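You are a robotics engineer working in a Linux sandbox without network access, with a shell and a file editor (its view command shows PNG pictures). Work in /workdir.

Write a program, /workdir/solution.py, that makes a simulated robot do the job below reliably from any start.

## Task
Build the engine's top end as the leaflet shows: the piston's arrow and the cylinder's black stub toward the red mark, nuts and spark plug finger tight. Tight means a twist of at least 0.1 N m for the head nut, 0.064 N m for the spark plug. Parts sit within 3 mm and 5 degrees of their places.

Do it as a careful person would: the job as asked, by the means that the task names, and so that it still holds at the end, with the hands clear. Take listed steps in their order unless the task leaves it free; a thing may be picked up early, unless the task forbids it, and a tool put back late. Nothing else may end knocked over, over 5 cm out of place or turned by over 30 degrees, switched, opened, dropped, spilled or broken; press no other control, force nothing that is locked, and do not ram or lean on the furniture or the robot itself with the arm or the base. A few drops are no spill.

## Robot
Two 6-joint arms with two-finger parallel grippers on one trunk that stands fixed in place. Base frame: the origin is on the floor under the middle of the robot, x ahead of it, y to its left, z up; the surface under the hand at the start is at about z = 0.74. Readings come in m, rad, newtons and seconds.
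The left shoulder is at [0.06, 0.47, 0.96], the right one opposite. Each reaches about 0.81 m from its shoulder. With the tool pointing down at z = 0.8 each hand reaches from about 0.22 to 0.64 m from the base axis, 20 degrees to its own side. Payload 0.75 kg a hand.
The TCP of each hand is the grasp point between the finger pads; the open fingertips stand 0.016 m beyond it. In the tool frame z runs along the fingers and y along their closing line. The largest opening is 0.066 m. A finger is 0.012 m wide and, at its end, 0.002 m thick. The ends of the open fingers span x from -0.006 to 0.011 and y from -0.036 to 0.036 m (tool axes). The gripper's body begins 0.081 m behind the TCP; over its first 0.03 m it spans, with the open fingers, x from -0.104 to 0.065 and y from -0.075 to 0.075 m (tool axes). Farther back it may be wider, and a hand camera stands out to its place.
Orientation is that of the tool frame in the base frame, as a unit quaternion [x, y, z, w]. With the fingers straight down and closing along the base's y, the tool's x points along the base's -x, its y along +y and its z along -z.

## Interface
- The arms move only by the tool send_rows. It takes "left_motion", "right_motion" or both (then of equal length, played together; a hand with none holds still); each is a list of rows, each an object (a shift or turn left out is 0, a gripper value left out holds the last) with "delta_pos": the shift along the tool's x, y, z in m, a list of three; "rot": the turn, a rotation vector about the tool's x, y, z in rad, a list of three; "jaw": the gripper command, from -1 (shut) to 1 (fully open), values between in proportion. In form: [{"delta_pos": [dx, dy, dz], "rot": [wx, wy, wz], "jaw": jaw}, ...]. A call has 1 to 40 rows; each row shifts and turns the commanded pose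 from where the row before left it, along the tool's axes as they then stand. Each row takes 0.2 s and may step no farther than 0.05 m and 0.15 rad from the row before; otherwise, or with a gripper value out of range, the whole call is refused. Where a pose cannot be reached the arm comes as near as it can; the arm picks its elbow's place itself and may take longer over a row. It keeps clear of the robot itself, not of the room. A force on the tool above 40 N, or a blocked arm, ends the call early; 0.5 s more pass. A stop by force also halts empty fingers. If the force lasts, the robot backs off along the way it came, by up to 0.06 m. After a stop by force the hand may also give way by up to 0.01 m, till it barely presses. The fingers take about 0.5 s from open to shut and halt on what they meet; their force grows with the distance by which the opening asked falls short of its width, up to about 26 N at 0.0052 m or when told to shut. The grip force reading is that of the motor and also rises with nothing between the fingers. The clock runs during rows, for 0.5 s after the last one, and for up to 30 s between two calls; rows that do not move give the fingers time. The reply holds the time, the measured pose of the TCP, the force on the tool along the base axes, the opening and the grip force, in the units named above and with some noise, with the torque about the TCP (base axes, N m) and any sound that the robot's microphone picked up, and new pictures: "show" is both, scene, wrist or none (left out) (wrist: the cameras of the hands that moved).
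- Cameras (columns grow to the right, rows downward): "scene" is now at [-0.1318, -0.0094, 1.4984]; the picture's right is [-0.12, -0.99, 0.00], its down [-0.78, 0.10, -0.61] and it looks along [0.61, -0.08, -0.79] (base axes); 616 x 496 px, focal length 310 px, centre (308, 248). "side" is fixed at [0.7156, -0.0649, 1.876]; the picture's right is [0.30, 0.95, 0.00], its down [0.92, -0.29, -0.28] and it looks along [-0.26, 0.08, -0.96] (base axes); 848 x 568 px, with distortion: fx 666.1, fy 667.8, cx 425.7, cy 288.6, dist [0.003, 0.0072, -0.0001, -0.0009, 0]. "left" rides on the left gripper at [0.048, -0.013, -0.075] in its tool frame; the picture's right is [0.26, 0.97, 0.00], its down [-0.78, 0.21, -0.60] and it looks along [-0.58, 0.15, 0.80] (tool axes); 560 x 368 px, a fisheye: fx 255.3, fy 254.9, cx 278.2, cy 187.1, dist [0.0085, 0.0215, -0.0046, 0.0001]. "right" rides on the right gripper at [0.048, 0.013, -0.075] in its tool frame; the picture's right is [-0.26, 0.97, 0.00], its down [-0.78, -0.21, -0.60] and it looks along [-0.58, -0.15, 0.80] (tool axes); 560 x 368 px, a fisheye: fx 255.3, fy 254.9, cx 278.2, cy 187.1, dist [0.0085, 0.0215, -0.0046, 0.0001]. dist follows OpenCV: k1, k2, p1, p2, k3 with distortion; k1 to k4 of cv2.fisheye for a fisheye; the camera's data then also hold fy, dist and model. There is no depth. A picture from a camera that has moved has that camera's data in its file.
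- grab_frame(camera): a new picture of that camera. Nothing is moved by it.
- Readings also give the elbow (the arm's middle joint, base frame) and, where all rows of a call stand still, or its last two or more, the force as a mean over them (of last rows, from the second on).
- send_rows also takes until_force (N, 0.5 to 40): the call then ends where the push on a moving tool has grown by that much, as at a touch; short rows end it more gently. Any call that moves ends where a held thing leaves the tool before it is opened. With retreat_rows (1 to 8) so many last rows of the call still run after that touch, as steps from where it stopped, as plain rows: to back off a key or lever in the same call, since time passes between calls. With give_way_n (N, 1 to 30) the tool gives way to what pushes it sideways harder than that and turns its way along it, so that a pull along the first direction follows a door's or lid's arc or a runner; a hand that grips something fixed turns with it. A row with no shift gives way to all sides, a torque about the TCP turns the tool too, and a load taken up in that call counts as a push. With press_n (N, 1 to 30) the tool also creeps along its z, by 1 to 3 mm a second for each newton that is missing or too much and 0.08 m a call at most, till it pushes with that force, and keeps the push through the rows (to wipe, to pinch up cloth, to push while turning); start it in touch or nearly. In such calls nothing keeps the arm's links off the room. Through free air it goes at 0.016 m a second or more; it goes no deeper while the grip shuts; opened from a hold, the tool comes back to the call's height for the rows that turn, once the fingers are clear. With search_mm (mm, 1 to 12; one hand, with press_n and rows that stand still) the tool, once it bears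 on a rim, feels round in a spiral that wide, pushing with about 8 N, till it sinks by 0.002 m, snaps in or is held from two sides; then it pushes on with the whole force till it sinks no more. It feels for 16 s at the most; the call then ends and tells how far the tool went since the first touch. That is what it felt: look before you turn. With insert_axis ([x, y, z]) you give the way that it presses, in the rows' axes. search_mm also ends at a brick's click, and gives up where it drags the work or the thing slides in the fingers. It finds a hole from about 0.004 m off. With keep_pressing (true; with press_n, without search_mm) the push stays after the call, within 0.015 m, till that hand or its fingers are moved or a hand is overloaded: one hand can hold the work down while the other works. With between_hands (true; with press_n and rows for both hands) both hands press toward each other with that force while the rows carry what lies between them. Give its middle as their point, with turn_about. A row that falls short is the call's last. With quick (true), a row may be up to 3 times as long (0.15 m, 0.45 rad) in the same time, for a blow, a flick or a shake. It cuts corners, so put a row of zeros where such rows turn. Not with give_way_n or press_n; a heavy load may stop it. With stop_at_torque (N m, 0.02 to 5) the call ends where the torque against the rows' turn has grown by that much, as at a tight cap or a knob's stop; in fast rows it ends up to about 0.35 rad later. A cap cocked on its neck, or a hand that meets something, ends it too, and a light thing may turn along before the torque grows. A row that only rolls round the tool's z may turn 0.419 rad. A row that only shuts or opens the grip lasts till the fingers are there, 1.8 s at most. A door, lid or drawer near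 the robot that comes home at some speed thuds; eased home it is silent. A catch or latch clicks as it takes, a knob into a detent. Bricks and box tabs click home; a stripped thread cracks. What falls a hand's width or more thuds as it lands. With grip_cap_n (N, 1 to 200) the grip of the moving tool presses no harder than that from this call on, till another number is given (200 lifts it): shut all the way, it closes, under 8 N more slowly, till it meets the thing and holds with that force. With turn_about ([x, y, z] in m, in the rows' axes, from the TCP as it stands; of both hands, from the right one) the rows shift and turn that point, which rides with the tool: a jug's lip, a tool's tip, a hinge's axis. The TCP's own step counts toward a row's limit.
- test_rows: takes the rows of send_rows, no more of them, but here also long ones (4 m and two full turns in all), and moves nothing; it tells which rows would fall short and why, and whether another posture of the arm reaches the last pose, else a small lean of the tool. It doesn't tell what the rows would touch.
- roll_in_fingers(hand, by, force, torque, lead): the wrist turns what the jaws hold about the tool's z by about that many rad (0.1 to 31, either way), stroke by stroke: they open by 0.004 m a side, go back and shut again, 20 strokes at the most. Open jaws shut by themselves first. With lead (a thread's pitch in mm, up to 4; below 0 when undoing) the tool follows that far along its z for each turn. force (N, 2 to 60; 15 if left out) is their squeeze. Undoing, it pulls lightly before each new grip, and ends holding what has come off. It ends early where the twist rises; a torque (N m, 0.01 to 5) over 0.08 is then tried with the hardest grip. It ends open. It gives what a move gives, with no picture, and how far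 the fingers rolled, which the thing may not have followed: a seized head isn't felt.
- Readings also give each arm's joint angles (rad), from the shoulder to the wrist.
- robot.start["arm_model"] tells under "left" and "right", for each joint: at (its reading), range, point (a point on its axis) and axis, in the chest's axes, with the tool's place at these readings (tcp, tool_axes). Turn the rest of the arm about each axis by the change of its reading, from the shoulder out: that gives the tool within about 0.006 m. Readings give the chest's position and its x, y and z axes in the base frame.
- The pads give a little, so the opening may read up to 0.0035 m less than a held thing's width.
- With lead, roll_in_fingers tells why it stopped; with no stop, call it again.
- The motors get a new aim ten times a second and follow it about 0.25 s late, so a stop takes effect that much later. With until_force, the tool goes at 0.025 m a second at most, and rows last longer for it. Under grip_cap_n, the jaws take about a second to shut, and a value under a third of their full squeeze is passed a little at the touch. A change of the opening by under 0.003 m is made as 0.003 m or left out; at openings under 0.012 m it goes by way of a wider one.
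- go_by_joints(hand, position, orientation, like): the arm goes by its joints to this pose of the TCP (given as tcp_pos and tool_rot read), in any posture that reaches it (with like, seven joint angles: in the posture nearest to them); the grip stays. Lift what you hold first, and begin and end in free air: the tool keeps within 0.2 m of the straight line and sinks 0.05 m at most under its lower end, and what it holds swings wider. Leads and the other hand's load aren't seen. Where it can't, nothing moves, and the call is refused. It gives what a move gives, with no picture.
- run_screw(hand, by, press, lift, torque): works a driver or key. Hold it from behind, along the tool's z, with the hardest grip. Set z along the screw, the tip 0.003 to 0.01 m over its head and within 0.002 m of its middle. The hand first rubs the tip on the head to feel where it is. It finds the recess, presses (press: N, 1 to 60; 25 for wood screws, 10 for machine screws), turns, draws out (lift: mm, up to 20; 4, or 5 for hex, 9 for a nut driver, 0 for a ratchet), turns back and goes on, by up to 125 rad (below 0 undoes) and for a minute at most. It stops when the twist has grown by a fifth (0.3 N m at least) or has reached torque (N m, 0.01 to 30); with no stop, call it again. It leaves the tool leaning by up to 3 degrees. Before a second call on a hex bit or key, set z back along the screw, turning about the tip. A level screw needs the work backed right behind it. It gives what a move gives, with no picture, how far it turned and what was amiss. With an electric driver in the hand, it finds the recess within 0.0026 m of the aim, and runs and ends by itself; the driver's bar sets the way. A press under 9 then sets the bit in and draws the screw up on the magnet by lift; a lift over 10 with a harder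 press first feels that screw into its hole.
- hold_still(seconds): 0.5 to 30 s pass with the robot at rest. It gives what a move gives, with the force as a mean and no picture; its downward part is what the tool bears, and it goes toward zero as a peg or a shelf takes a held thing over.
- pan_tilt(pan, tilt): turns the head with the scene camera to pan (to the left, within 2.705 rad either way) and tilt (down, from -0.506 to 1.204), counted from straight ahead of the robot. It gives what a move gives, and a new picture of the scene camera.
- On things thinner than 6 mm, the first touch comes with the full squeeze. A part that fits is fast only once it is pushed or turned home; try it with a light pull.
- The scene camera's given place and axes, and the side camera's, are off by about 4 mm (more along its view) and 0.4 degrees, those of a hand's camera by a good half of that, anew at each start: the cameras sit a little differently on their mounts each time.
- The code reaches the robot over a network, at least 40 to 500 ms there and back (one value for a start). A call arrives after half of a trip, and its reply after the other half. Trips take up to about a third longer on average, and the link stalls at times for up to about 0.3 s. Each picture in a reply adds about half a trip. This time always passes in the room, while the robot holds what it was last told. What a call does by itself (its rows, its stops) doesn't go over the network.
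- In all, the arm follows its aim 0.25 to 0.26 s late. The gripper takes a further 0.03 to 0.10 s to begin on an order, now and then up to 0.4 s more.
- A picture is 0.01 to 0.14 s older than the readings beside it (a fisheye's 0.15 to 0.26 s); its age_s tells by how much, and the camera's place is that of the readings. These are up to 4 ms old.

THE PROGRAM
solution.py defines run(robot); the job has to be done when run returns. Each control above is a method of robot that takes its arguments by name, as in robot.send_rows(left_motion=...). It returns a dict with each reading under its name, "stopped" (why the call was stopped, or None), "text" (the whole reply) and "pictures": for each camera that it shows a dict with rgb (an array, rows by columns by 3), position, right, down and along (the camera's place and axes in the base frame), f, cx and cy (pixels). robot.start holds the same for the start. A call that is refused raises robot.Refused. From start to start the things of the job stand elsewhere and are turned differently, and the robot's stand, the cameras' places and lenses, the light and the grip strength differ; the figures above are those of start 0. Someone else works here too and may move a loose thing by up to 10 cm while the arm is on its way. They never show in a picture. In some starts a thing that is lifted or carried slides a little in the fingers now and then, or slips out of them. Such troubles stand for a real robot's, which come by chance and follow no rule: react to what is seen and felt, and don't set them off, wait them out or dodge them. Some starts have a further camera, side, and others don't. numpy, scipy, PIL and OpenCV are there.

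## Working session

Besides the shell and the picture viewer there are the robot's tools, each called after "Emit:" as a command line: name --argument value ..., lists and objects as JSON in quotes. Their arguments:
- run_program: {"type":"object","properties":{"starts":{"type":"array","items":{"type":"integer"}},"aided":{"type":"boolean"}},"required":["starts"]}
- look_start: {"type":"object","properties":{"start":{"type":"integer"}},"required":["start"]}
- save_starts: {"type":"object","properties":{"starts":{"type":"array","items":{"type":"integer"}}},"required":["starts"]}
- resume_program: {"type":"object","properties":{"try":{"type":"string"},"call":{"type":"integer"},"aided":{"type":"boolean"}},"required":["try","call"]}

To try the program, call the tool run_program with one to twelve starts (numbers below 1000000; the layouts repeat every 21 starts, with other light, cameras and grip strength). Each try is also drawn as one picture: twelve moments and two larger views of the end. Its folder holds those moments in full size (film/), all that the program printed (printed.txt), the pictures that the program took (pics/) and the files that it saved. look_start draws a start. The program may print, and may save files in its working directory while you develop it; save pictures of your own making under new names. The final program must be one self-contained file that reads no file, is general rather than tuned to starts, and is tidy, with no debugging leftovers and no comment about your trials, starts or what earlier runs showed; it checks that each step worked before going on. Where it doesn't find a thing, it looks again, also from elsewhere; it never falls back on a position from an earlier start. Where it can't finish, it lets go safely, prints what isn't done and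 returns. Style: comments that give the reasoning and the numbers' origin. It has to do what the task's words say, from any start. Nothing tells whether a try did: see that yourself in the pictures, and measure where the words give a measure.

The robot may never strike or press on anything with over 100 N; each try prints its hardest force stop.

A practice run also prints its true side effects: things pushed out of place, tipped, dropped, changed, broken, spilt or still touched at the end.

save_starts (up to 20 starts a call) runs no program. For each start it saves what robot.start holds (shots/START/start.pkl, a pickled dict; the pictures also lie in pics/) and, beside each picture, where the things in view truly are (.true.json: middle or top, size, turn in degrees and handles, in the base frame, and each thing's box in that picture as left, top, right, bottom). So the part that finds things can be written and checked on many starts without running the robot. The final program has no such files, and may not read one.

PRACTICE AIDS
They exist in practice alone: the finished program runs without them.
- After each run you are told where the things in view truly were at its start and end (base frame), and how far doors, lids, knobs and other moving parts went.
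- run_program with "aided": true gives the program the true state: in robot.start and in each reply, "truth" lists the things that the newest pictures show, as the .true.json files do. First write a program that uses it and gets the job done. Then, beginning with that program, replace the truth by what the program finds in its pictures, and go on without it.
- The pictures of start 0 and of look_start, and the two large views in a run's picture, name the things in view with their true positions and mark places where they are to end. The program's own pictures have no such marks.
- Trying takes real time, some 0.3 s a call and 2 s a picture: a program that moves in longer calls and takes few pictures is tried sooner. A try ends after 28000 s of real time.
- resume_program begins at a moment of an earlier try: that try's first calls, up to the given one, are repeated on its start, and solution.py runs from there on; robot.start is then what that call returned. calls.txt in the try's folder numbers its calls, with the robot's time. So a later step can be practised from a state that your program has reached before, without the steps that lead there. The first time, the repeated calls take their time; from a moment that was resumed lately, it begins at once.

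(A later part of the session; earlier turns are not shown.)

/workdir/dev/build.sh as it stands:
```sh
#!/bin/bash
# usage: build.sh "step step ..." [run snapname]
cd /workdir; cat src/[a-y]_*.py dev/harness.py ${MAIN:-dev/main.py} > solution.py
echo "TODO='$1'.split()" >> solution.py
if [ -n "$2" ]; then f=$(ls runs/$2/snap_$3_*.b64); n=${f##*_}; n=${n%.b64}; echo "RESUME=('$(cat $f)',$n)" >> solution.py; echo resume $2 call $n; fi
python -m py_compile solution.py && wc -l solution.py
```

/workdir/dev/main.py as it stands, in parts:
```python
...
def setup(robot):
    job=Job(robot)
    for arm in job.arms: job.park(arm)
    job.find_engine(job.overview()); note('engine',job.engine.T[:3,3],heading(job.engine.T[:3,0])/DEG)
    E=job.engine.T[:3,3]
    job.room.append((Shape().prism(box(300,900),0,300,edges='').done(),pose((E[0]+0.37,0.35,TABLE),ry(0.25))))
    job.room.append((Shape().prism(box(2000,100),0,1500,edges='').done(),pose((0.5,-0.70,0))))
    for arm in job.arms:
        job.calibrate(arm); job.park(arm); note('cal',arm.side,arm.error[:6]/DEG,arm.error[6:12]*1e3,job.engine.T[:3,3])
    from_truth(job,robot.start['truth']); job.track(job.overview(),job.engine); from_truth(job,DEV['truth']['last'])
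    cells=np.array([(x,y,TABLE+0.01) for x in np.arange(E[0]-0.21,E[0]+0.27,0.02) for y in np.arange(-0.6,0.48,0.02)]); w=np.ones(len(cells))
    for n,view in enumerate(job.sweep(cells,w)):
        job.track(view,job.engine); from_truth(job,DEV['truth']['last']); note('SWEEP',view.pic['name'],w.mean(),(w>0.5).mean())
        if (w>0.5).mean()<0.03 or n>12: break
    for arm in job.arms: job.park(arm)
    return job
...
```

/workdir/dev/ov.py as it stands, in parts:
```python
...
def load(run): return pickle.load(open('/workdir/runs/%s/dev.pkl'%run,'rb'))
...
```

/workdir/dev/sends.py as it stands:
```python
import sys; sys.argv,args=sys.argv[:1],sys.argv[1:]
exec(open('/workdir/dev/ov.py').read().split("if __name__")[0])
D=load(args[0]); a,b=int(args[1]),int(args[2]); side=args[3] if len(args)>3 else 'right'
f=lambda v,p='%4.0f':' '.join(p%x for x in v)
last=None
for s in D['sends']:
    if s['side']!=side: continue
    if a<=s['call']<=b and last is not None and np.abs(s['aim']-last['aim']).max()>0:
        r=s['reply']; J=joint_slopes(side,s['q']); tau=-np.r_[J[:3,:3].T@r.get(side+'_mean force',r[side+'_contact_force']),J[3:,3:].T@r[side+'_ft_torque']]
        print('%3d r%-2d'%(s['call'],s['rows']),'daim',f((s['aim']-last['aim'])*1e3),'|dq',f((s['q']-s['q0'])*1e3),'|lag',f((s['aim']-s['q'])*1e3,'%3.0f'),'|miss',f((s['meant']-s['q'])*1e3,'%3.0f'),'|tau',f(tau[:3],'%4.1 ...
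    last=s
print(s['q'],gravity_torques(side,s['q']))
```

View /workdir/view/a.png

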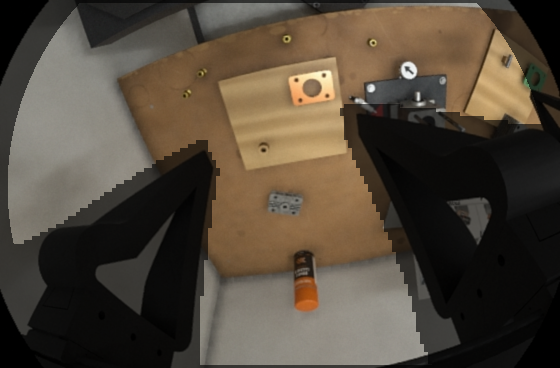

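```bash
cd /workdir; sed -i 's/(x,y,TABLE+0.01) for x/(x,y,TABLE+0.015) for x/; s/<0.03 or n>12/<0.04 or n>12/' dev/main.py; dev/build.sh "gasket piston pin cylinder copper head nut0 plug"
```

```text
2045 solution.py
```

Emit:
run_program --starts '[1,5,8,13,3,6,2,0]' --aided true

```text
start 1: the program ran to its end; ended at 1651 s after 565 calls; force stops 0; side effects: none; picture: runs/014_start1/film.png
truly, at the start (base frame, m): piston middle [0.375, -0.056, 0.761], turned -133.0 degrees; wrist pin middle [0.362, 0.216, 0.766], turned -113.0 degrees; green base gasket middle [0.406, 0.327, 0.763], turned -113.0 degrees; finned cylinder middle [0.55, 0.245, 0.777], turned -28.0 degrees; copper head gasket middle [0.382, -0.246, 0.763], turned -91.0 degrees; cylinder head middle [0.654, -0.357, 0.751], turned 68.0 degrees; head nut middle [0.305, -0.447, 0.748], turned -94.0 degrees; head nut middle [0.283, -0.272, 0.748], turned 51.0 degrees; head nut middle [0.315, -0.116, 0.748], turned 32.0 degrees; head nut middle [0.337, -0.493, 0.748], turned 68.0 degrees; spark plug middle [0.436, -0.148, 0.752], turned 119.0 degrees; piston parts board middle [0.434, 0.251, 0.752], turned -113.0 degrees; head parts board middle [0.436, -0.306, 0.753], turned -91.0 degrees
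truly, at the end (base frame, m): piston middle [0.464, -0.045, 0.866], turned -90.0 degrees; green base gasket middle [0.462, -0.045, 0.833], turned -90.0 degrees; finned cylinder middle [0.463, -0.05, 0.86], turned -90.0 degrees; copper head gasket middle [0.463, -0.046, 0.888], turned 90.0 degrees; cylinder head middle [0.464, -0.044, 0.9], turned 90.0 degrees; head nut middle [0.305, -0.447, 0.748], turned -94.0 degrees; head nut middle [0.283, -0.272, 0.748], turned 51.0 degrees; head nut middle [0.484, -0.071, 0.912], turned -18.0 degrees; head nut middle [0.337, -0.493, 0.748], turned 68.0 degrees; spark plug middle [0.436, -0.148, 0.752], turned 119.0 degrees; head parts board middle [0.436, -0.306, 0.753], turned -91.0 degrees; piston parts board middle [0.434, 0.251, 0.752], turned -113.0 degrees; top end leaflet middle [0.752, 0.123, 0.873], turned -100.0 degrees
EXC Trouble("the plug isn't where it was") at inspect:1358 < fetch:1540 < start_thread:1795 < screw:1889 < <lambda>:2031 < main:2038
 565 1651 END cpu 64.86

start 5: the program ran to its end; ended at 1462 s after 511 calls; force stops 0; side effects: te nut2 is still touched; picture: runs/014_start5/film.png
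truly, at the start (base frame, m): piston middle [0.399, 0.377, 0.757], turned -17.0 degrees; wrist pin middle [0.396, 0.15, 0.766], turned -90.0 degrees; green base gasket middle [0.393, 0.27, 0.763], turned -90.0 degrees; finned cylinder middle [0.579, 0.101, 0.773], turned 3.0 degrees; copper head gasket middle [0.428, -0.244, 0.763], turned -92.0 degrees; cylinder head middle [0.309, -0.238, 0.751], turned 65.0 degrees; head nut middle [0.346, -0.142, 0.748], turned -14.0 degrees; head nut middle [0.406, -0.507, 0.748], turned -86.0 degrees; head nut middle [0.462, -0.419, 0.758], turned -65.0 degrees; head nut middle [0.442, -0.491, 0.748], turned 167.0 degrees; spark plug middle [0.595, -0.426, 0.748], turned 54.0 degrees; piston parts board middle [0.448, 0.21, 0.752], turned -90.0 degrees; head parts board middle [0.481, -0.306, 0.753], turned -92.0 degrees
truly, at the end (base frame, m): piston middle [0.463, -0.045, 0.866], turned -90.0 degrees; wrist pin middle [0.464, -0.045, 0.865], turned 88.0 degrees; green base gasket middle [0.463, -0.045, 0.833], turned 90.0 degrees; finned cylinder middle [0.463, -0.05, 0.86], turned -90.0 degrees; copper head gasket middle [0.463, -0.045, 0.888], turned -91.0 degrees; cylinder head middle [0.463, -0.045, 0.9], turned -91.0 degrees; head nut middle [0.346, -0.142, 0.748], turned -14.0 degrees; head nut middle [0.406, -0.507, 0.748], turned -86.0 degrees; head nut middle [0.484, -0.071, 0.912], turned 51.0 degrees; head nut middle [0.442, -0.491, 0.748], turned 167.0 degrees; spark plug middle [0.595, -0.426, 0.748], turned 54.0 degrees; piston parts board middle [0.448, 0.21, 0.752], turned -90.0 degrees; head parts board middle [0.481, -0.306, 0.753], turned -92.0 degrees; top end leaflet middle [0.797, 0.102, 0.873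], turned -85.0 degrees
EXC Stopped('stopped in row 35 (right hand): the held thing left the tool; the commanded pose is now the measured one') at send:1024 < send:1952 < run_down:1865 < screw:1890 < nut:2022 < <lambda>:2030
 511 1462 END cpu 67.55

start 8: the program ran to its end; ended at 602 s after 235 calls; force stops 0; side effects: te pin is still touched; picture: runs/014_start8/film.png
truly, at the start (base frame, m): piston middle [0.474, -0.058, 0.765], turned 83.0 degrees; wrist pin middle [0.366, 0.098, 0.766], turned -93.0 degrees; green base gasket middle [0.37, 0.218, 0.763], turned -93.0 degrees; finned cylinder middle [0.546, 0.032, 0.773], turned -69.0 degrees; copper head gasket middle [0.393, -0.34, 0.763], turned -90.0 degrees; cylinder head middle [0.399, -0.143, 0.759], turned 92.0 degrees; head nut middle [0.275, -0.33, 0.748], turned -8.0 degrees; head nut middle [0.541, -0.459, 0.758], turned -133.0 degrees; head nut middle [0.304, -0.456, 0.748], turned -99.0 degrees; spark plug middle [0.584, -0.415, 0.748], turned 68.0 degrees; head parts board middle [0.448, -0.4, 0.753], turned -90.0 degrees; folded blue t-shirt middle [0.48, 0.704, 0.769], turned -89.0 degrees; folded blue t-shirt middle [0.488, 0.695, 0.749], turned -91.0 degrees; piston parts board middle [0.422, 0.155, 0.752], turned -93.0 degrees
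truly, at the end (base frame, m): piston middle [0.462, -0.145, 0.866], turned -90.0 degrees; wrist pin middle [0.437, -0.145, 0.865], turned -92.0 degrees; green base gasket middle [0.462, -0.145, 0.833], turned 90.0 degrees; finned cylinder middle [0.546, 0.032, 0.773], turned -69.0 degrees; copper head gasket middle [0.393, -0.34, 0.763], turned -90.0 degrees; cylinder head middle [0.399, -0.143, 0.759], turned 92.0 degrees; head nut middle [0.509, -0.204, 0.756], turned 40.0 degrees; head nut middle [0.275, -0.33, 0.748], turned -8.0 degrees; head nut middle [0.541, -0.459, 0.758], turned -133.0 degrees; head nut middle [0.304, -0.456, 0.748], turned -99.0 degrees; spark plug middle [0.584, -0.415, 0.748], turned 68.0 degrees; head parts board middle [0.448, -0.4, 0.753], turned -90.0 degrees; piston parts board middle [0.422, 0.155, 0.752], turned -93.0 degrees; top end leaflet middle [0.752, 0.056, 0.873], turned -96.0 degrees
EXC Trouble("the pin isn't to be seen in the fingers") at check_hold:1459 < enter:1668 < fit_pin:1722 < <lambda>:2026 < main:2038 < run:1996
 235  602 END cpu 31.55

start 13: the program ran to its end; ended at 79 s after 35 calls; force stops 1, the hardest at 42 N; side effects: none; picture: runs/014_start13/film.png
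truly, at the start (base frame, m): piston middle [0.537, 0.071, 0.757], turned 78.0 degrees; wrist pin middle [0.405, 0.183, 0.766], turned -95.0 degrees; green base gasket middle [0.412, 0.303, 0.763], turned -95.0 degrees; finned cylinder middle [0.318, 0.032, 0.767], turned 98.0 degrees; copper head gasket middle [0.468, -0.221, 0.763], turned -80.0 degrees; cylinder head middle [0.31, -0.155, 0.751], turned 102.0 degrees; head nut middle [0.369, -0.267, 0.748], turned -37.0 degrees; head nut middle [0.374, -0.166, 0.748], turned 30.0 degrees; head nut middle [0.465, -0.419, 0.748], turned 0.0 degrees; head nut middle [0.287, -0.466, 0.748], turned 121.0 degrees; spark plug middle [0.592, -0.402, 0.748], turned -66.0 degrees; head parts board middle [0.532, -0.27, 0.753], turned -80.0 degrees; piston parts board middle [0.462, 0.238, 0.752], turned -95.0 degrees
truly, at the end (base frame, m): piston middle [0.537, 0.071, 0.757], turned 78.0 degrees; wrist pin middle [0.405, 0.183, 0.766], turned -95.0 degrees; green base gasket middle [0.412, 0.303, 0.763], turned -95.0 degrees; finned cylinder middle [0.318, 0.032, 0.767], turned 98.0 degrees; copper head gasket middle [0.468, -0.221, 0.763], turned -80.0 degrees; cylinder head middle [0.31, -0.155, 0.751], turned 102.0 degrees; head nut middle [0.369, -0.267, 0.748], turned -37.0 degrees; head nut middle [0.374, -0.166, 0.748], turned 30.0 degrees; head nut middle [0.465, -0.419, 0.748], turned 0.0 degrees; head nut middle [0.287, -0.466, 0.748], turned 121.0 degrees; spark plug middle [0.592, -0.402, 0.748], turned -66.0 degrees; top end leaflet middle [0.705, 0.114, 0.873], turned -86.0 degrees; head parts board middle [0.532, -0.27, 0.753], turned -80.0 degrees; piston parts board middle [0.462, 0.238, 0.752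], turned -95.0 degrees
EXC Stopped('stopped in row 4 (left hand): the force on the tool passed its limit at 42 N (the readings are from after the stop); the commanded pose is now the measured one') at send:1024 < send:1952 < travel:1133 < sweep:1335 < setup:2013 < main:2034
  35   79 END cpu 6.386

start 3: the program ran to its end; ended at 478 s after 193 calls; force stops 0; side effects: te pin is still touched; picture: runs/014_start3/film.png
truly, at the start (base frame, m): piston middle [0.422, -0.132, 0.757], turned 60.0 degrees; wrist pin middle [0.424, 0.131, 0.766], turned -105.0 degrees; green base gasket middle [0.453, 0.247, 0.763], turned -105.0 degrees; finned cylinder middle [0.543, 0.143, 0.777], turned 56.0 degrees; copper head gasket middle [0.423, -0.291, 0.763], turned -89.0 degrees; cylinder head middle [0.52, -0.255, 0.761], turned 143.0 degrees; head nut middle [0.328, -0.315, 0.748], turned -118.0 degrees; head nut middle [0.659, -0.224, 0.748], turned 166.0 degrees; head nut middle [0.366, -0.023, 0.748], turned 20.0 degrees; head nut middle [0.534, -0.375, 0.758], turned 19.0 degrees; spark plug middle [0.483, -0.36, 0.758], turned -163.0 degrees; piston parts board middle [0.49, 0.175, 0.752], turned -105.0 degrees; head parts board middle [0.479, -0.351, 0.753], turned -89.0 degrees
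truly, at the end (base frame, m): piston middle [0.513, -0.095, 0.866], turned -90.0 degrees; wrist pin middle [0.406, 0.137, 0.812], turned -105.0 degrees; green base gasket middle [0.513, -0.095, 0.833], turned -90.0 degrees; finned cylinder middle [0.543, 0.143, 0.777], turned 56.0 degrees; copper head gasket middle [0.423, -0.291, 0.763], turned -89.0 degrees; cylinder head middle [0.52, -0.255, 0.761], turned 143.0 degrees; head nut middle [0.328, -0.315, 0.748], turned -118.0 degrees; head nut middle [0.659, -0.224, 0.748], turned 166.0 degrees; head nut middle [0.366, -0.023, 0.748], turned 20.0 degrees; head nut middle [0.534, -0.375, 0.758], turned 19.0 degrees; spark plug middle [0.483, -0.36, 0.758], turned -163.0 degrees; piston parts board middle [0.49, 0.175, 0.752], turned -105.0 degrees; head parts board middle [0.479, -0.351, 0.753], turned -89.0 degrees; top end leaflet middle [0.768, 0.094, 0.873], turned -91.0 degrees
EXC Trouble("the pin isn't to be seen in the fingers") at check_hold:1459 < bring:1602 < fit_pin:1716 < <lambda>:2026 < main:2038 < run:1996
 193  477 END cpu 27.06

start 6: the program ran to its end; ended at 327 s after 127 calls; force stops 0; side effects: none; picture: runs/014_start6/film.png
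truly, at the start (base frame, m): piston middle [0.336, -0.07, 0.757], turned 66.0 degrees; wrist pin middle [0.451, 0.16, 0.766], turned -83.0 degrees; green base gasket middle [0.433, 0.278, 0.763], turned -83.0 degrees; finned cylinder middle [0.528, 0.379, 0.772], turned 165.0 degrees; copper head gasket middle [0.393, -0.24, 0.763], turned -90.0 degrees; cylinder head middle [0.35, -0.515, 0.751], turned 175.0 degrees; head nut middle [0.36, -0.139, 0.748], turned 66.0 degrees; head nut middle [0.297, -0.253, 0.748], turned -165.0 degrees; head nut middle [0.517, -0.191, 0.758], turned 4.0 degrees; head nut middle [0.706, -0.312, 0.748], turned 145.0 degrees; spark plug middle [0.583, -0.398, 0.748], turned 118.0 degrees; piston parts board middle [0.495, 0.226, 0.752], turned -83.0 degrees; head parts board middle [0.448, -0.3, 0.753], turned -90.0 degrees
truly, at the end (base frame, m): piston middle [0.327, -0.037, 0.757], turned 65.0 degrees; wrist pin middle [0.451, 0.16, 0.766], turned -83.0 degrees; green base gasket middle [0.464, -0.045, 0.833], turned 91.0 degrees; finned cylinder middle [0.528, 0.379, 0.772], turned 165.0 degrees; copper head gasket middle [0.393, -0.24, 0.763], turned -90.0 degrees; cylinder head middle [0.35, -0.515, 0.751], turned 175.0 degrees; head nut middle [0.36, -0.139, 0.748], turned 66.0 degrees; head nut middle [0.297, -0.253, 0.748], turned -165.0 degrees; head nut middle [0.517, -0.191, 0.758], turned 4.0 degrees; head nut middle [0.706, -0.312, 0.748], turned 145.0 degrees; spark plug middle [0.583, -0.398, 0.748], turned 118.0 degrees; head parts board middle [0.448, -0.3, 0.753], turned -90.0 degrees; piston parts board middle [0.495, 0.226, 0.752], turned -83.0 degrees
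EXC Stopped('stopped in row 7 (left hand): the held thing left the tool; the commanded pose is now the measured one') at send:1024 < send:1952 < slide:1043 < take:1435 < fetch:1564 < bring:1601
 127  327 END cpu 20.08

start 2: the program ran to its end; ended at 454 s after 173 calls; force stops 0; side effects: none; picture: runs/014_start2/film.png
truly, at the start (base frame, m): piston middle [0.428, 0.025, 0.757], turned -112.0 degrees; wrist pin middle [0.469, 0.16, 0.766], turned -102.0 degrees; green base gasket middle [0.49, 0.278, 0.763], turned -102.0 degrees; finned cylinder middle [0.468, 0.108, 0.777], turned -12.0 degrees; copper head gasket middle [0.569, -0.244, 0.763], turned -87.0 degrees; cylinder head middle [0.7, -0.278, 0.761], turned 141.0 degrees; head nut middle [0.402, -0.046, 0.748], turned 133.0 degrees; head nut middle [0.393, -0.11, 0.748], turned 85.0 degrees; head nut middle [0.486, -0.312, 0.748], turned 67.0 degrees; head nut middle [0.637, -0.364, 0.758], turned 143.0 degrees; spark plug middle [0.465, -0.077, 0.748], turned -44.0 degrees; piston parts board middle [0.532, 0.208, 0.752], turned -102.0 degrees
truly, at the end (base frame, m): piston middle [0.563, -0.045, 0.866], turned -89.0 degrees; wrist pin middle [0.469, 0.16, 0.766], turned -102.0 degrees; green base gasket middle [0.564, -0.044, 0.833], turned -90.0 degrees; finned cylinder middle [0.468, 0.108, 0.777], turned -12.0 degrees; copper head gasket middle [0.569, -0.244, 0.763], turned -87.0 degrees; cylinder head middle [0.7, -0.278, 0.761], turned 141.0 degrees; head nut middle [0.402, -0.046, 0.748], turned 133.0 degrees; head nut middle [0.393, -0.11, 0.748], turned 85.0 degrees; head nut middle [0.486, -0.312, 0.748], turned 67.0 degrees; head nut middle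 [0.637, -0.364, 0.758], turned 143.0 degrees; spark plug middle [0.465, -0.077, 0.748], turned -44.0 degrees; piston parts board middle [0.532, 0.208, 0.752], turned -102.0 degrees; top end leaflet middle [0.807, 0.119, 0.873], turned -85.0 degrees; head parts board middle [0.627, -0.301, 0.753], turned -87.0 degrees
EXC Trouble('no grip on the pin') at fetch:1558 < bring:1601 < fit_pin:1716 < <lambda>:2026 < main:2038 < run:1996
 173  453 END cpu 24.48

start 0: the program ran to its end; ended at 714 s after 301 calls; force stops 1, the hardest at 40 N; side effects: te barrel is still touched; picture: runs/014_start0/film.png
truly, at the start (base frame, m): piston middle [0.623, 0.086, 0.757], turned 2.0 degrees; wrist pin middle [0.37, 0.187, 0.766], turned -89.0 degrees; green base gasket middle [0.365, 0.307, 0.763], turned -89.0 degrees; finned cylinder middle [0.565, 0.273, 0.772], turned -53.0 degrees; copper head gasket middle [0.481, -0.289, 0.763], turned -67.0 degrees; cylinder head middle [0.56, -0.207, 0.761], turned -33.0 degrees; head nut middle [0.322, -0.069, 0.748], turned 29.0 degrees; head nut middle [0.682, -0.305, 0.748], turned -70.0 degrees; head nut middle [0.417, 0.0, 0.756], turned 157.0 degrees; head nut middle [0.474, -0.446, 0.748], turned -158.0 degrees; spark plug middle [0.291, -0.333, 0.748], turned -49.0 degrees; piston parts board middle [0.421, 0.248, 0.752], turned -89.0 degrees; head parts board middle [0.555, -0.322, 0.753], turned -67.0 degrees
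truly, at the end (base frame, m): piston middle [0.464, -0.045, 0.866], turned -90.0 degrees; wrist pin middle [0.464, -0.045, 0.865], turned 90.0 degrees; green base gasket middle [0.464, -0.045, 0.833], turned 90.0 degrees; finned cylinder middle [0.328, -0.2, 0.769], turned -60.0 degrees; copper head gasket middle [0.481, -0.289, 0.763], turned -67.0 degrees; cylinder head middle [0.56, -0.207, 0.761], turned -33.0 degrees; head nut middle [0.322, -0.069, 0.748], turned 29.0 degrees; head nut middle [0.682, -0.305, 0.748], turned -70.0 degrees; head nut middle [0.417, 0.0, 0.756], turned 157.0 degrees; head nut middle [0.474, -0.446, 0.748], turned -158.0 degrees; spark plug middle [0.291, -0.333, 0.748], turned -49.0 degrees; head parts board middle [0.555, -0.322, 0.753], turned -67.0 degrees
EXC Stopped('stopped in row 7 (left hand): the force on the tool passed its limit at 40 N (the readings are from after the stop); the commanded pose is now the measured one') at send:1024 < send:1952 < settle:1062 < settle:1958 < put:1528 < fetch:1565
 301  714 END cpu 39.14
```

```bash
cd /workdir; grep -v "  fit\|settle" runs/014_start1/notes.txt | cut -c1-300 | sed -n '/===== head/,$p' | awk '/stroke [0-9]+ /{n++; if(n>4 && n<16) next} {print}'; echo; grep -v "  fit\|settle" runs/014_start5/notes.txt | cut -c1-300 | tail -9
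```

```text
 304  863 ===== head
 309  882 fetch head direct 1.967 0.8807 [inf, 1.0263015241631732] TRUE [310. 190.  10.] yaw 68.0 tilt 0 est-true [-3.  -3.1  1.8]
 319  907 grip head right at[ 1. -0.  6.] az180 p-30 width 0.0577 off [-0.1 -0.1 -0.3 0.3 0.2 0.0] [0.8 1.7 -0.0 -0.2 0.3 0.4]
 322  914 bring head 0.7604
 330  944 align [0.1 0.0 0.8 -0.4 0.3 0.0] sd [0.4 0.2 0.4 0.2 0.2 0.2] TRUE [ -2.  -1. 186.] yaw 90.0 tilt 1 est-true [ 0.4 -1.9  3. ]
 332  948 enter head (0, 0) short 0.4255 [-0.2 -0.1 -7.6 -0.5 0.3 -0.1] TRUE [ -2.  -1. 174.] yaw 90.0 tilt 1 est-true [ 0.6 -2.2  2.7]
 333  952 advance F 0 [1.1 -0.3 4.4 -0.3 0.0 0.0]
 334  953 advance F 0 [1.1 -0.6 4.3 -0.1 -0.1 -0.1]
 335  954 advance F 0 [1.1 -0.5 4.3 -0.0 -0.2 -0.2]
 336  957 advance F 3 [1.2 -0.6 3.5 0.0 -0.3 -0.4]
 337  958 advance F 6 [1.1 -0.8 3.2 0.2 -0.4 -0.5]
 338  960 sunk 0.003164 [0.7 -0.6 2.5 0.9 0.3 -0.4] TRUE [ -3.   0. 160.] yaw 90.0 tilt 0 est-true [ 0.5 -2.2  2.5]
 342  969 placed [0.2 -0.6 3.4 -1.1 0.4 -0.7] TRUE [ -3.   0. 160.] yaw 90.0 tilt 0 est-true [ 0.1 -2.8  3.4]
 342  969 SNAP head
 342  969 ===== nut0
 347  987 fetch nut direct 1.155 0.2612 [0.9763847996930206, 0.4897815720489071] TRUE [  69. -149.    8.] yaw 32.0 tilt 0 est-true [-0.2  0.1 -0.9]
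 357 1014 grip nut right at[1. 1. 9.] az60 p40 width 0.0122 off [0.1 -0.2 0.1 0.7 0.1 -0.6] [-0.7 -0.7 0.6 0.7 0.1 -0.6]
 360 1020 first stroke 0.3518 1 -230
 361 1022 bring nut 0.4003
 368 1044 align [-0.4 -0.3 0.2 -0.1 -0.4 0.2] sd [0.3 0.4 0.2 0.9 0.7 1.0] TRUE [ 23.  21. 184.] yaw 11.0 tilt 3 est-true [-0.2 -3.6  1.4]
 370 1048 set on [-1.5 -2.3 -0.5 -3.9 1.0 -0.3] TRUE [ 24.  21. 179.] yaw 12.0 tilt 0 est-true [-0.  -4.3  1.7]
 373 1058 align [0.2 -0.2 -1.1 0.2 0.6 0.9] sd [0.3 0.4 0.2 0.9 0.7 1.0] TRUE [ 22.  21. 183.] yaw 13.0 tilt 4 est-true [ 0.3 -4.1  1.1]
 375 1063 set on [0.9 0.3 1.3 -0.5 -0.4 -0.3] TRUE [ 21.  21. 181.] yaw 12.0 tilt 4 est-true [ 0.4 -4.2  1.5]
 378 1070 align [-0.0 -0.3 -0.9 0.4 -0.2 0.5] sd [0.3 0.5 0.2 0.9 0.7 1.0] TRUE [ 22.  22. 183.] yaw 13.0 tilt 5 est-true [-0.  -4.4  1.3]
 380 1074 set on [2.6 -1.2 1.1 0.4 -1.0 0.3] TRUE [ 22.  23. 181.] yaw 12.0 tilt 5 est-true [ 0.7 -3.5  1.2]
 384 1086 align [-0.3 -0.6 -0.1 0.6 -0.1 0.6] sd [0.3 0.5 0.2 0.9 0.7 1.0] TRUE [ 23.  20. 184.] yaw 12.0 tilt 5 est-true [ 0.2 -3.8  1. ]
 386 1091 set on [-1.2 -1.7 -0.8 -3.0 1.6 0.5] TRUE [ 24.  21. 179.] yaw 12.0 tilt 0 est-true [-0.  -3.7  1.4]
 388 1104 turned [-0.9 0.6 -1.4 -0.4 -0.2 -119.9] 0.0122
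 390 1108 pulled [-1.3 0.4 -1.3 -1.2 -0.6 -119.9] TRUE [ 24.  20. 179.] yaw -109.0 tilt 0 est-true [-0.3 -2.4  0.9] 0.0122
 393 1116 strokes 2.038 1 -170 at[ 1.  0. 11.] az0 p15
 403 1154 stroke 0 off [0.4 -0.3 0.2 -0.2 0.0 0.1] 12.2/-0.09 end [0.2 -0.8 1.4 0.5 0.1 -0.1] z 170.9 yaw -2 TRUE [ 24.  20. 179.] yaw 13
 405 1168 stroke 1 off [-0.8 0.9 -0.6 -0.5 0.0 -0.1] 12.2/-0.04 end [-1.0 -0.6 0.1 0.5 -0.3 0.1] z 170.5 yaw 0 TRUE [ 24.  20. 178.] yaw 10
 407 1182 stroke 2 off [-0.1 0.1 0.3 -0.0 0.1 -0.1] 12.2/-0.07 end [-0.7 -0.7 0.7 0.6 0.2 0.2] z 170.1 yaw 0 TRUE [ 24.  19. 178.] yaw -1
 410 1196 stroke 3 off [0.3 0.2 -0.1 -0.4 0.2 0.3] 12.2/-0.06 end [-0.1 -0.5 0.4 0.5 -0.1 -0.1] z 169.6 yaw -2 TRUE [ 24.  20. 177.] yaw 13
 438 1364 stroke 15 off [-0.5 0.4 0.6 0.1 -0.1 -0.1] 12.2/-0.00 end [-1.0 -0.7 1.5 0.3 -0.2 -0.0] z 164.6 yaw -3 TRUE [ 24.  19. 172.] yaw 13
 440 1379 stroke 16 off [-0.1 -0.7 0.4 -0.2 0.1 -0.1] 12.2/-0.17 end [-0.8 -0.7 1.3 0.3 -0.0 -0.7] z 164.2 yaw 0 TRUE [ 24.  20. 172.] yaw 11
 442 1392 stroke 17 off [-0.6 0.3 -0.1 -0.0 -0.2 -0.0] 13.6/-0.03 end [-1.7 -0.7 0.4 0.1 -0.5 -0.0] z 163.8 yaw 0 TRUE [ 24.  20. 172.] yaw -8
 459 1422 stroke 18 off [-0.3 -0.4 0.6 0.0 -0.1 0.2] 13.0/0.07 12.2/0.01 12.2/-0.34 13.0/-0.28 13.6/-0.22 13.9/-0.12 13.9/-0.08 13.3/0.01 12.8/0.11 12.2/-0.12 12.5/-0.33 13.3/-0.22 13.6/-0.18 13.9/-0.12 13.6/-0.06 end [-0.5 -0.7 0.8 0.3 -0.1 -0.3] z 163.9 yaw -21 TRUE [ 24.  20. 172.] yaw -1
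 476 1453 stroke 19 off [0.4 -0.8 0.4 0.0 -0.2 -0.1] 13.0/0.06 12.2/0.15 12.2/-0.26 12.8/-0.30 13.6/-0.21 13.9/-0.11 13.9/-0.06 13.6/0.02 12.8/0.07 12.2/0.01 12.5/-0.35 13.3/-0.27 13.6/-0.25 13.9/-0.19 13.6/-0.09 end [-0.2 -0.9 0.6 0.3 -0.3 -0.3] z 163.8 yaw -19 TRUE [ 24.  20. 172.] yaw -1
 493 1484 stroke 20 off [0.8 -0.4 0.3 0.1 0.1 0.0] 13.3/0.06 12.5/0.08 12.2/-0.21 12.8/-0.31 13.3/-0.30 13.9/-0.17 13.9/-0.08 13.6/-0.02 13.0/0.03 12.2/0.06 12.5/-0.32 13.0/-0.24 13.6/-0.24 13.9/-0.19 13.9/-0.08 end [-0.4 -0.7 0.7 0.3 -0.1 -0.6] z 163.8 yaw -15 TRUE [ 24.  20. 172.] yaw -1
 510 1514 stroke 21 off [0.7 -0.3 -0.2 0.0 -0.2 0.1] 13.3/0.01 12.8/0.04 12.2/-0.11 12.5/-0.30 13.3/-0.28 13.6/-0.20 13.9/-0.15 13.6/-0.03 13.3/0.02 12.5/0.09 12.2/-0.27 12.8/-0.31 13.6/-0.26 13.9/-0.17 13.9/-0.12 end [-1.4 -0.8 0.6 0.3 -0.3 -0.2] z 163.5 yaw -8 TRUE [ 24.  20. 172.] yaw -1
 527 1545 stroke 22 off [0.2 -0.4 -0.7 0.0 0.0 0.0] 13.6/-0.02 12.8/0.05 12.2/0.02 12.5/-0.37 13.3/-0.25 13.6/-0.19 13.9/-0.09 13.6/-0.06 13.3/0.03 12.5/0.09 12.2/-0.28 12.8/-0.31 13.3/-0.25 13.9/-0.20 13.9/-0.13 end [-1.2 -0.7 0.2 0.3 -0.1 -0.4] z 163.6 yaw -14 TRUE [ 24.  20. 172.] yaw -1
 544 1575 stroke 23 off [0.2 -0.1 0.4 0.1 -0.1 -0.0] 13.6/-0.02 13.0/0.04 12.2/0.09 12.2/-0.30 13.0/-0.26 13.6/-0.19 13.9/-0.16 13.9/-0.05 13.3/0.00 12.8/0.08 12.2/-0.14 12.5/-0.29 13.3/-0.24 13.6/-0.22 13.9/-0.12 end [-1.1 -0.9 0.5 0.4 -0.1 -0.6] z 163.5 yaw -2 TRUE [ 24.  20. 172.] yaw -1
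 545 1580 SNAP nut0
 545 1580 ===== plug
 555 1615 TROUBLE the plug isn't where it was
 565 1651 TROUBLE the plug isn't where it was
 565 1651 EXC Trouble("the plug isn't where it was") at inspect:1358 < fetch:1540 < start_thread:1795 < screw:1889 < <lambda>:2031 < main:2038
 565 1651 END cpu 64.86

 503 1406 stroke 15 off [1.2 -1.2 0.3 0.0 -0.1 -0.0] 12.2/-0.02 end [1.7 0.2 0.4 -0.1 0.9 -0.6] z 165.1 yaw -0 TRUE [ 27.  18. 171.] yaw -1
 505 1422 stroke 16 off [0.0 0.2 0.4 -0.0 0.1 0.2] 12.2/-0.04 end [0.7 0.2 0.5 -0.1 1.0 -0.8] z 164.7 yaw 0 TRUE [ 27.  18. 171.] yaw 13
 507 1437 stroke 17 off [-0.3 0.8 0.6 0.1 0.1 -0.0] 13.5/-0.00 end [1.7 0.3 0.4 -0.2 1.1 -0.9] z 164.2 yaw 0 TRUE [ 27.  18. 171.] yaw 55
 510 1453 stroke 18 off [0.6 -0.1 1.5 0.1 -0.1 -0.1] 12.0/0.00 end [6.2 0.8 -3.0 0.3 1.3 -0.8] z 164.4 yaw -18 TRUE [ 27.  18. 171.] yaw 51
 511 1462 STOPPED stopped in row 35 (right hand): the held thing left the tool; the commanded pose is now the measured one
 511 1462 TEXT stopped in row 35 (right hand): the held thing left the tool; the commanded pose is now the measured one
 511 1462 TROUBLE stopped in row 35 (right hand): the held thing left the tool; the commanded pose is now the measured one
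 511 1462 EXC Stopped('stopped in row 35 (right hand): the held thing left the tool; the commanded pose is now the measured one') at send:1024 < send:1952 < run_down:1865 < screw:1890 < nut:2022 < <lambda>:2030
 511 1462 END cpu 67.55
```

```bash
cd /workdir; for s in 8 3; do echo "#### $s"; cut -c1-200 runs/014_start$s/notes.txt | grep -v "settle\|hand \|engine" | tail -12 | head -9; done; for s in 13 6 2 0; do echo "#### $s"; grep -v "  fit\|settle" runs/014_start$s/notes.txt | cut -c1-200 | tail -8 | head -4; done; python dev/sends.py 014_start13 33 35 left;  python dev/sends.py 014_start0 298 301 left; python dev/ov.py 014_start8 235 014_start3 193 014_start6 120 123 -w pin -s 3 -r 90 -g 1.3
```

```text
#### 8
 230  590   fit 230_right pin 0.41 n35 s1.4  [-0.3 -0.1 0.5 -0.1 -1.5 -0.2]
 230  590 align [-1.4 0.4 0.4 0.3 -1.5 0.1] sd [0.4 0.3 0.3 2.7 0.8 0.7] TRUE [  2. -41. 125.] yaw -93.0 tilt 91 est-true [1.8 1.4 0.2]
 233  598   fit 233_left pin 0.37 n47 s0.8 BAD [0.1 0.0 -0.2 -0.1 -0.6 -0.2]
 233  598   fit 233_right pin 0.50 n35 s0.4  [-0.1 -0.0 0.0 -0.0 -0.1 -0.2]
 233  598 align [-0.4 -0.0 0.1 0.3 0.2 -0.1] sd [0.4 0.3 0.3 2.8 0.9 0.7] TRUE [  1. -39. 125.] yaw -92.0 tilt 91 est-true [0.7 0.9 0.6]
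 235  602   fit 235_left pin 0.29 n41 s1.7 BAD [0.9 -0.5 -0.8 0.1 0.7 -1.9]
 235  602   fit 235_right pin 0.31 n25 s0.2 BAD [-0.1 -0.0 0.1 -0.1 -0.5 -0.0]
 235  602   fit 235_left pin 0.35 n41 s1.2 BAD [1.8 -1.4 0.0 0.1 -3.9 -5.9]
 235  602   fit 235_right pin 0.36 n25 s0.3 BAD [-0.7 0.0 0.3 -0.0 -3.1 1.0]
#### 3
 175  436 ===== pin
 178  446   fit 178_left pin 0.68 n58 s1.1  [-1.5 0.0 0.8 -0.0 -1.0 -0.1]
 180  452   fit 180_left pin 0.63 n64 s1.6  [0.6 -1.1 -0.7 0.1 0.5 -0.1]
 180  452 fetch pin direct 1.313 0.3906 [0.8928368438061633, inf] TRUE [-226.  -88.   26.] yaw -105.0 tilt 90 est-true [-1.  -0.4  0. ]
 185  464   fit 185_left pin 0.59 n50 s2.2  [-0.1 -2.3 -0.4 -0.4 -0.1 -0.0]
 187  467   fit 187_left pin 0.52 n58 s1.0  [-0.4 -0.1 -0.3 -0.0 0.2 0.1]
 190  472 grip pin left at[-9.  0. -2.] az0 p50 width 0.0088 off [0.8 -0.3 -0.1 0.2 -0.0 0.2] [-0.1 -0.7 0.5 0.4 -0.2 0.0]
 193  477   fit 193_left pin 0.32 n52 s1.9 BAD [2.2 -0.3 1.6 0.1 -2.7 -2.1]
 193  477   fit 193_left pin 0.37 n46 s1.9 BAD [-6.8 -0.7 -2.1 -0.1 13.9 0.7]
#### 13
  31   69 SWEEP 031_right 0.6457 0.6073
  33   76 TEXT left hand out of reach, approached as far as the arm can: row 7 (row 7: the arm is stretched; short by 0.019 m and 0.052 rad)
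  34   76 SWEEP 034_left 0.4939 0.4329
  35   79 STOPPED stopped in row 4 (left hand): the force on the tool passed its limit at 42 N (the readings are from after the stop); the commanded pose is now the measured one
#### 6
 113  291 fetch piston direct 5.102 1.441 [0.305186697131649, 0.29733882259923083] TRUE [  27. -129.   17.] yaw 66.0 tilt 0 est-true [0.8 0.9 0.2]
 113  291 relay left 2.46 at[-0. -1. 26.] az-100 p30 [0.294 0.    0.74 ] -45
 125  322 grip piston left at[-0. -1. 26.] az-100 p30 width 0.0344 off [0.1 0.8 -0.3 -0.2 0.2 -0.3] [-0.9 0.1 0.3 -0.2 0.1 0.0]
 127  327 STOPPED stopped in row 7 (left hand): the held thing left the tool; the commanded pose is now the measured one
#### 2
 164  431 sunk -0.001422 [0.1 -0.4 3.2 0.1 0.1 0.3] TRUE [  1.  -2. 129.] yaw -91.0 tilt 1 est-true [1.9 0.9 0.8]
 168  439 placed [-0.0 -0.6 -0.0 0.1 -0.5 1.2] TRUE [  1.  -2. 126.] yaw -89.0 tilt 0 est-true [1.6 1.3 0.6]
 168  439 SNAP piston
 168  439 ===== pin
#### 0
 295  695 grip cylinder left at[ 8.  0. 39.] az0 p50 width 0.0577 off [-0.6 -0.2 1.0 0.2 -0.1 0.2] [-1.5 0.9 2.1 0.1 -0.3 0.1]
 297  700 route fails at 0.025 left [[-0.127  0.567  1.763 -1.224  0.636  1.707]
 [-1.228  1.044  0.886  0.393  0.369 -0.485]] [0.03 0.03]
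 301  714 STOPPED stopped in row 7 (left hand): the force on the tool passed its limit at 40 N (the readings are from after the stop); the commanded pose is now the measured one
 33 r8  daim -205  966 -967 -201  443 -598 |dq -191  897 -1820  -56 1333 -526 |lag 502 -477 823 -124 189 -164 |miss 504 -491 830 -119 187 -161 |tau -1.5 -1.0 -2.2
 35 r13 daim -520  549 -871  202 -167  156 |dq  -20   43  -45   80   -1    2 |lag   0   0   0   0   0   0 |miss   0   0   0   0   0   0 |tau -0.4 -0.8  0.1
[-0.907  1.145  0.25   0.054  1.359 -0.621] [ 0.     9.44   3.743 -0.037  0.266  0.   ]
298 r33 daim -1105  534 -877 1617 -275 -2191 |dq -1097  492 -887 1629 -255 -2185 |lag  -2   1  13   7 -22 -16 |miss  -4 -18  13 -10 -12  -6 |tau  0.4  2.3  2.0
300 r8  daim    2   29  -12   -1  -25    6 |dq    2   28    6   16  -32  -14 |lag  -2   1  -3 -10 -15   4 |miss  -4 -16   6 -29  -5  13 |tau -1.7 -0.0 -3.1
301 r15 daim    1   -1   11  -27   31   21 |dq   -1    0    7  -37   17   25 |lag   0   0   0   0   0   0 |miss   0   0   0   0   0   0 |tau -1.1 -1.8 -2.6
[-1.193  1.079  0.896  0.302  0.396 -0.504] [ 0.     9.338  3.741 -0.074  0.463  0.   ]
```

View /workdir/view/a.png

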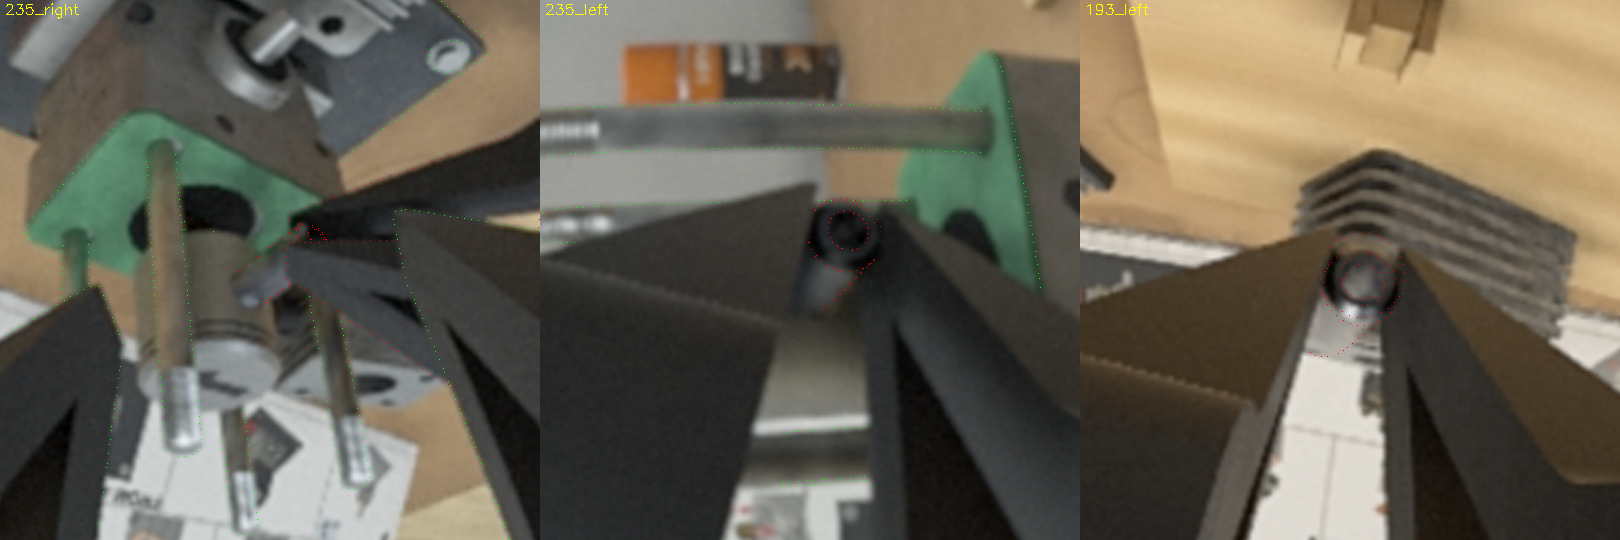

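```bash
cd /workdir; python dev/sends.py 014_start13 1 35 left | cut -c1-170; grep -v "  fit" runs/014_start13/notes.txt | cut -c1-200 | head -20; python - <<'EOF'
import pickle
D=pickle.load(open('/workdir/runs/014_start3/dev.pkl','rb'))
for f in D['fits'][-12:]:
    print(f['pic'],[ (t['centre'],t['yaw'],t['tilt']) for t in f['truth'] if t['name']=='wrist pin'])
D=pickle.load(open('/workdir/runs/014_start6/dev.pkl','rb'))
for s in D['sends'][-6:]:
    r=s['reply']; print(s['call'],s['T'][:3,3],r['left_grip_width'],r['left_gripper_force'],[ (t['centre'],t['yaw'],t['tilt']) for t in r.get('truth',[]) if t['name']=='piston'])
EOF
```

```text
  4 r12 daim -782  667 -611  -50  -93  146 |dq -795  646 -605  -22  -88  122 |lag  -2  10  -4   2  -8   3 |miss  -0  -4   3   7  -4  -0 |tau -0.5 -1.5 -5.8
  6 r11 daim  480  550 -500 -749  293 1738 |dq  479  553 -498 -752  287 1738 |lag  -1   5  -2   5  -2   3 |miss  -3  -9   5   9  -5  -1 |tau  4.0 -2.4 -6.6
  8 r18 daim -744 -172  103 1228 -155 -2903 |dq -743 -138   95 1229 -154 -2901 |lag  -2 -30   7   4  -4  -1 |miss   0  -2   0   2  -0   2 |tau  1.5 -0.4  3.8
 10 r12 daim  294 -220 1042 -587 -1667 1315 |dq  294 -235 1044 -572 -1662 1306 |lag  -2 -15   5 -11  -9   8 |miss  -4  12   1  -8  -7   5 |tau  1.1 -2.7  2.7
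 12 r12 daim  760 -810  -39  143 1601 -263 |dq  241 -262    3  117  502 -166 |lag 516 -564 -38  13 1091 -89 |miss 514 -545 -31   9 1088 -85 |tau -0.6 -4.1 -2.2
 23 r2  daim    2    3   -3   -0    1   -2 |dq   -0   -0   -0   -1    3   -2 |lag 517 -551 -36  16 1083 -88 |miss 515 -533 -29  11 1079 -84 |tau  0.1 -3.1 -3.1
 26 r2  daim   -0    0   -1   -0   -0   -0 |dq    0    0   -1    0   -0    0 |lag 516 -549 -34  16 1083 -88 |miss 514 -531 -28  11 1079 -85 |tau -0.4 -2.5 -2.7
 29 r2  daim    0   -0   -0   -0   -0   -0 |dq   -0    0   -1   -2    1    0 |lag 516 -549 -31  18 1081 -88 |miss 514 -530 -25  13 1077 -85 |tau -0.1 -2.0 -1.9
 33 r8  daim -205  966 -967 -201  443 -598 |dq -191  897 -1820  -56 1333 -526 |lag 502 -477 823 -124 189 -164 |miss 504 -491 830 -119 187 -161 |tau -1.5 -1.0 -2.2
 35 r13 daim -520  549 -871  202 -167  156 |dq  -20   43  -45   80   -1    2 |lag   0   0   0   0   0   0 |miss   0   0   0   0   0   0 |tau -0.4 -0.8  0.1
[-0.907  1.145  0.25   0.054  1.359 -0.621] [ 0.     9.44   3.743 -0.037  0.266  0.   ]
   3    5 engine [ 0.457 -0.044  0.74 ] -89.95
  12   26 TEXT left hand out of reach, approached as far as the arm can: row 5 (row 5: the arm can't take that pose from this posture; short by 0.033 m and 0.087 rad)
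  12   26 cal left [-0.387 -0.622  0.265  0.862  1.432 -2.289] [ 0.     0.853 -0.378  4.551  4.945 -0.   ] [ 0.457 -0.045  0.74 ]
  21   52 cal right [-0.642 -0.568 -0.333  1.133  2.655 -4.659] [0.    0.563 3.244 5.765 0.934 0.   ] [ 0.456 -0.045  0.74 ]
  25   57 SWEEP 025_right 0.8373 0.8248
  28   63 SWEEP 028_right 0.7406 0.7091
  31   69 SWEEP 031_right 0.6457 0.6073
  33   76 TEXT left hand out of reach, approached as far as the arm can: row 7 (row 7: the arm is stretched; short by 0.019 m and 0.052 rad)
  34   76 SWEEP 034_left 0.4939 0.4329
  35   79 STOPPED stopped in row 4 (left hand): the force on the tool passed its limit at 42 N (the readings are from after the stop); the commanded pose is now the measured one
  35   79 TEXT stops so far: 1, the hardest at 42 N
  35   79 TEXT stopped in row 4 (left hand): the force on the tool passed its limit at 42 N (the readings are from after the stop); the commanded pose is now the measured one
  35   79 EXC Stopped('stopped in row 4 (left hand): the force on the tool passed its limit at 42 N (the readings are from after the stop); the commanded pose is now the measured one') at send:1024 < 
  35   79 END cpu 6.386
175_left [([0.424, 0.131, 0.766], -105.0, 90)]
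175_left [([0.424, 0.131, 0.766], -105.0, 90)]
175_right [([0.424, 0.131, 0.766], -105.0, 90)]
175_left [([0.424, 0.131, 0.766], -105.0, 90)]
178_left [([0.424, 0.131, 0.766], -105.0, 90)]
178_left [([0.424, 0.131, 0.766], -105.0, 90)]
180_left [([0.424, 0.131, 0.766], -105.0, 90)]
180_left [([0.424, 0.131, 0.766], -105.0, 90)]
185_left [([0.424, 0.131, 0.766], -105.0, 90)]
187_left [([0.424, 0.131, 0.766], -105.0, 90)]
193_left [([0.406, 0.137, 0.812], -105.0, 90)]
193_left [([0.406, 0.137, 0.812], -105.0, 90)]
122 [ 0.33289599 -0.06665802  0.78186903] 0.049 0.0 [([0.336, -0.07, 0.757], 66.0, 0)]
123 [ 0.33358021 -0.06512508  0.78328896] 0.049 0.0 [([0.336, -0.07, 0.757], 66.0, 0)]
124 [ 0.33416189 -0.06621817  0.78319144] 0.0344 32.9 [([0.337, -0.071, 0.757], 66.0, 0)]
125 [ 0.33425272 -0.06634201  0.78326389] 0.0344 32.5 [([0.337, -0.071, 0.757], 66.0, 0)]
126 [ 0.33348627 -0.06379151  0.79796777] 0.0344 33.7 [([0.336, -0.068, 0.772], 66.0, 1)]
127 [ 0.32296522 -0.05858439  0.83408439] 0.0 25.6 [([0.327, -0.037, 0.757], 65.0, 0)]
```

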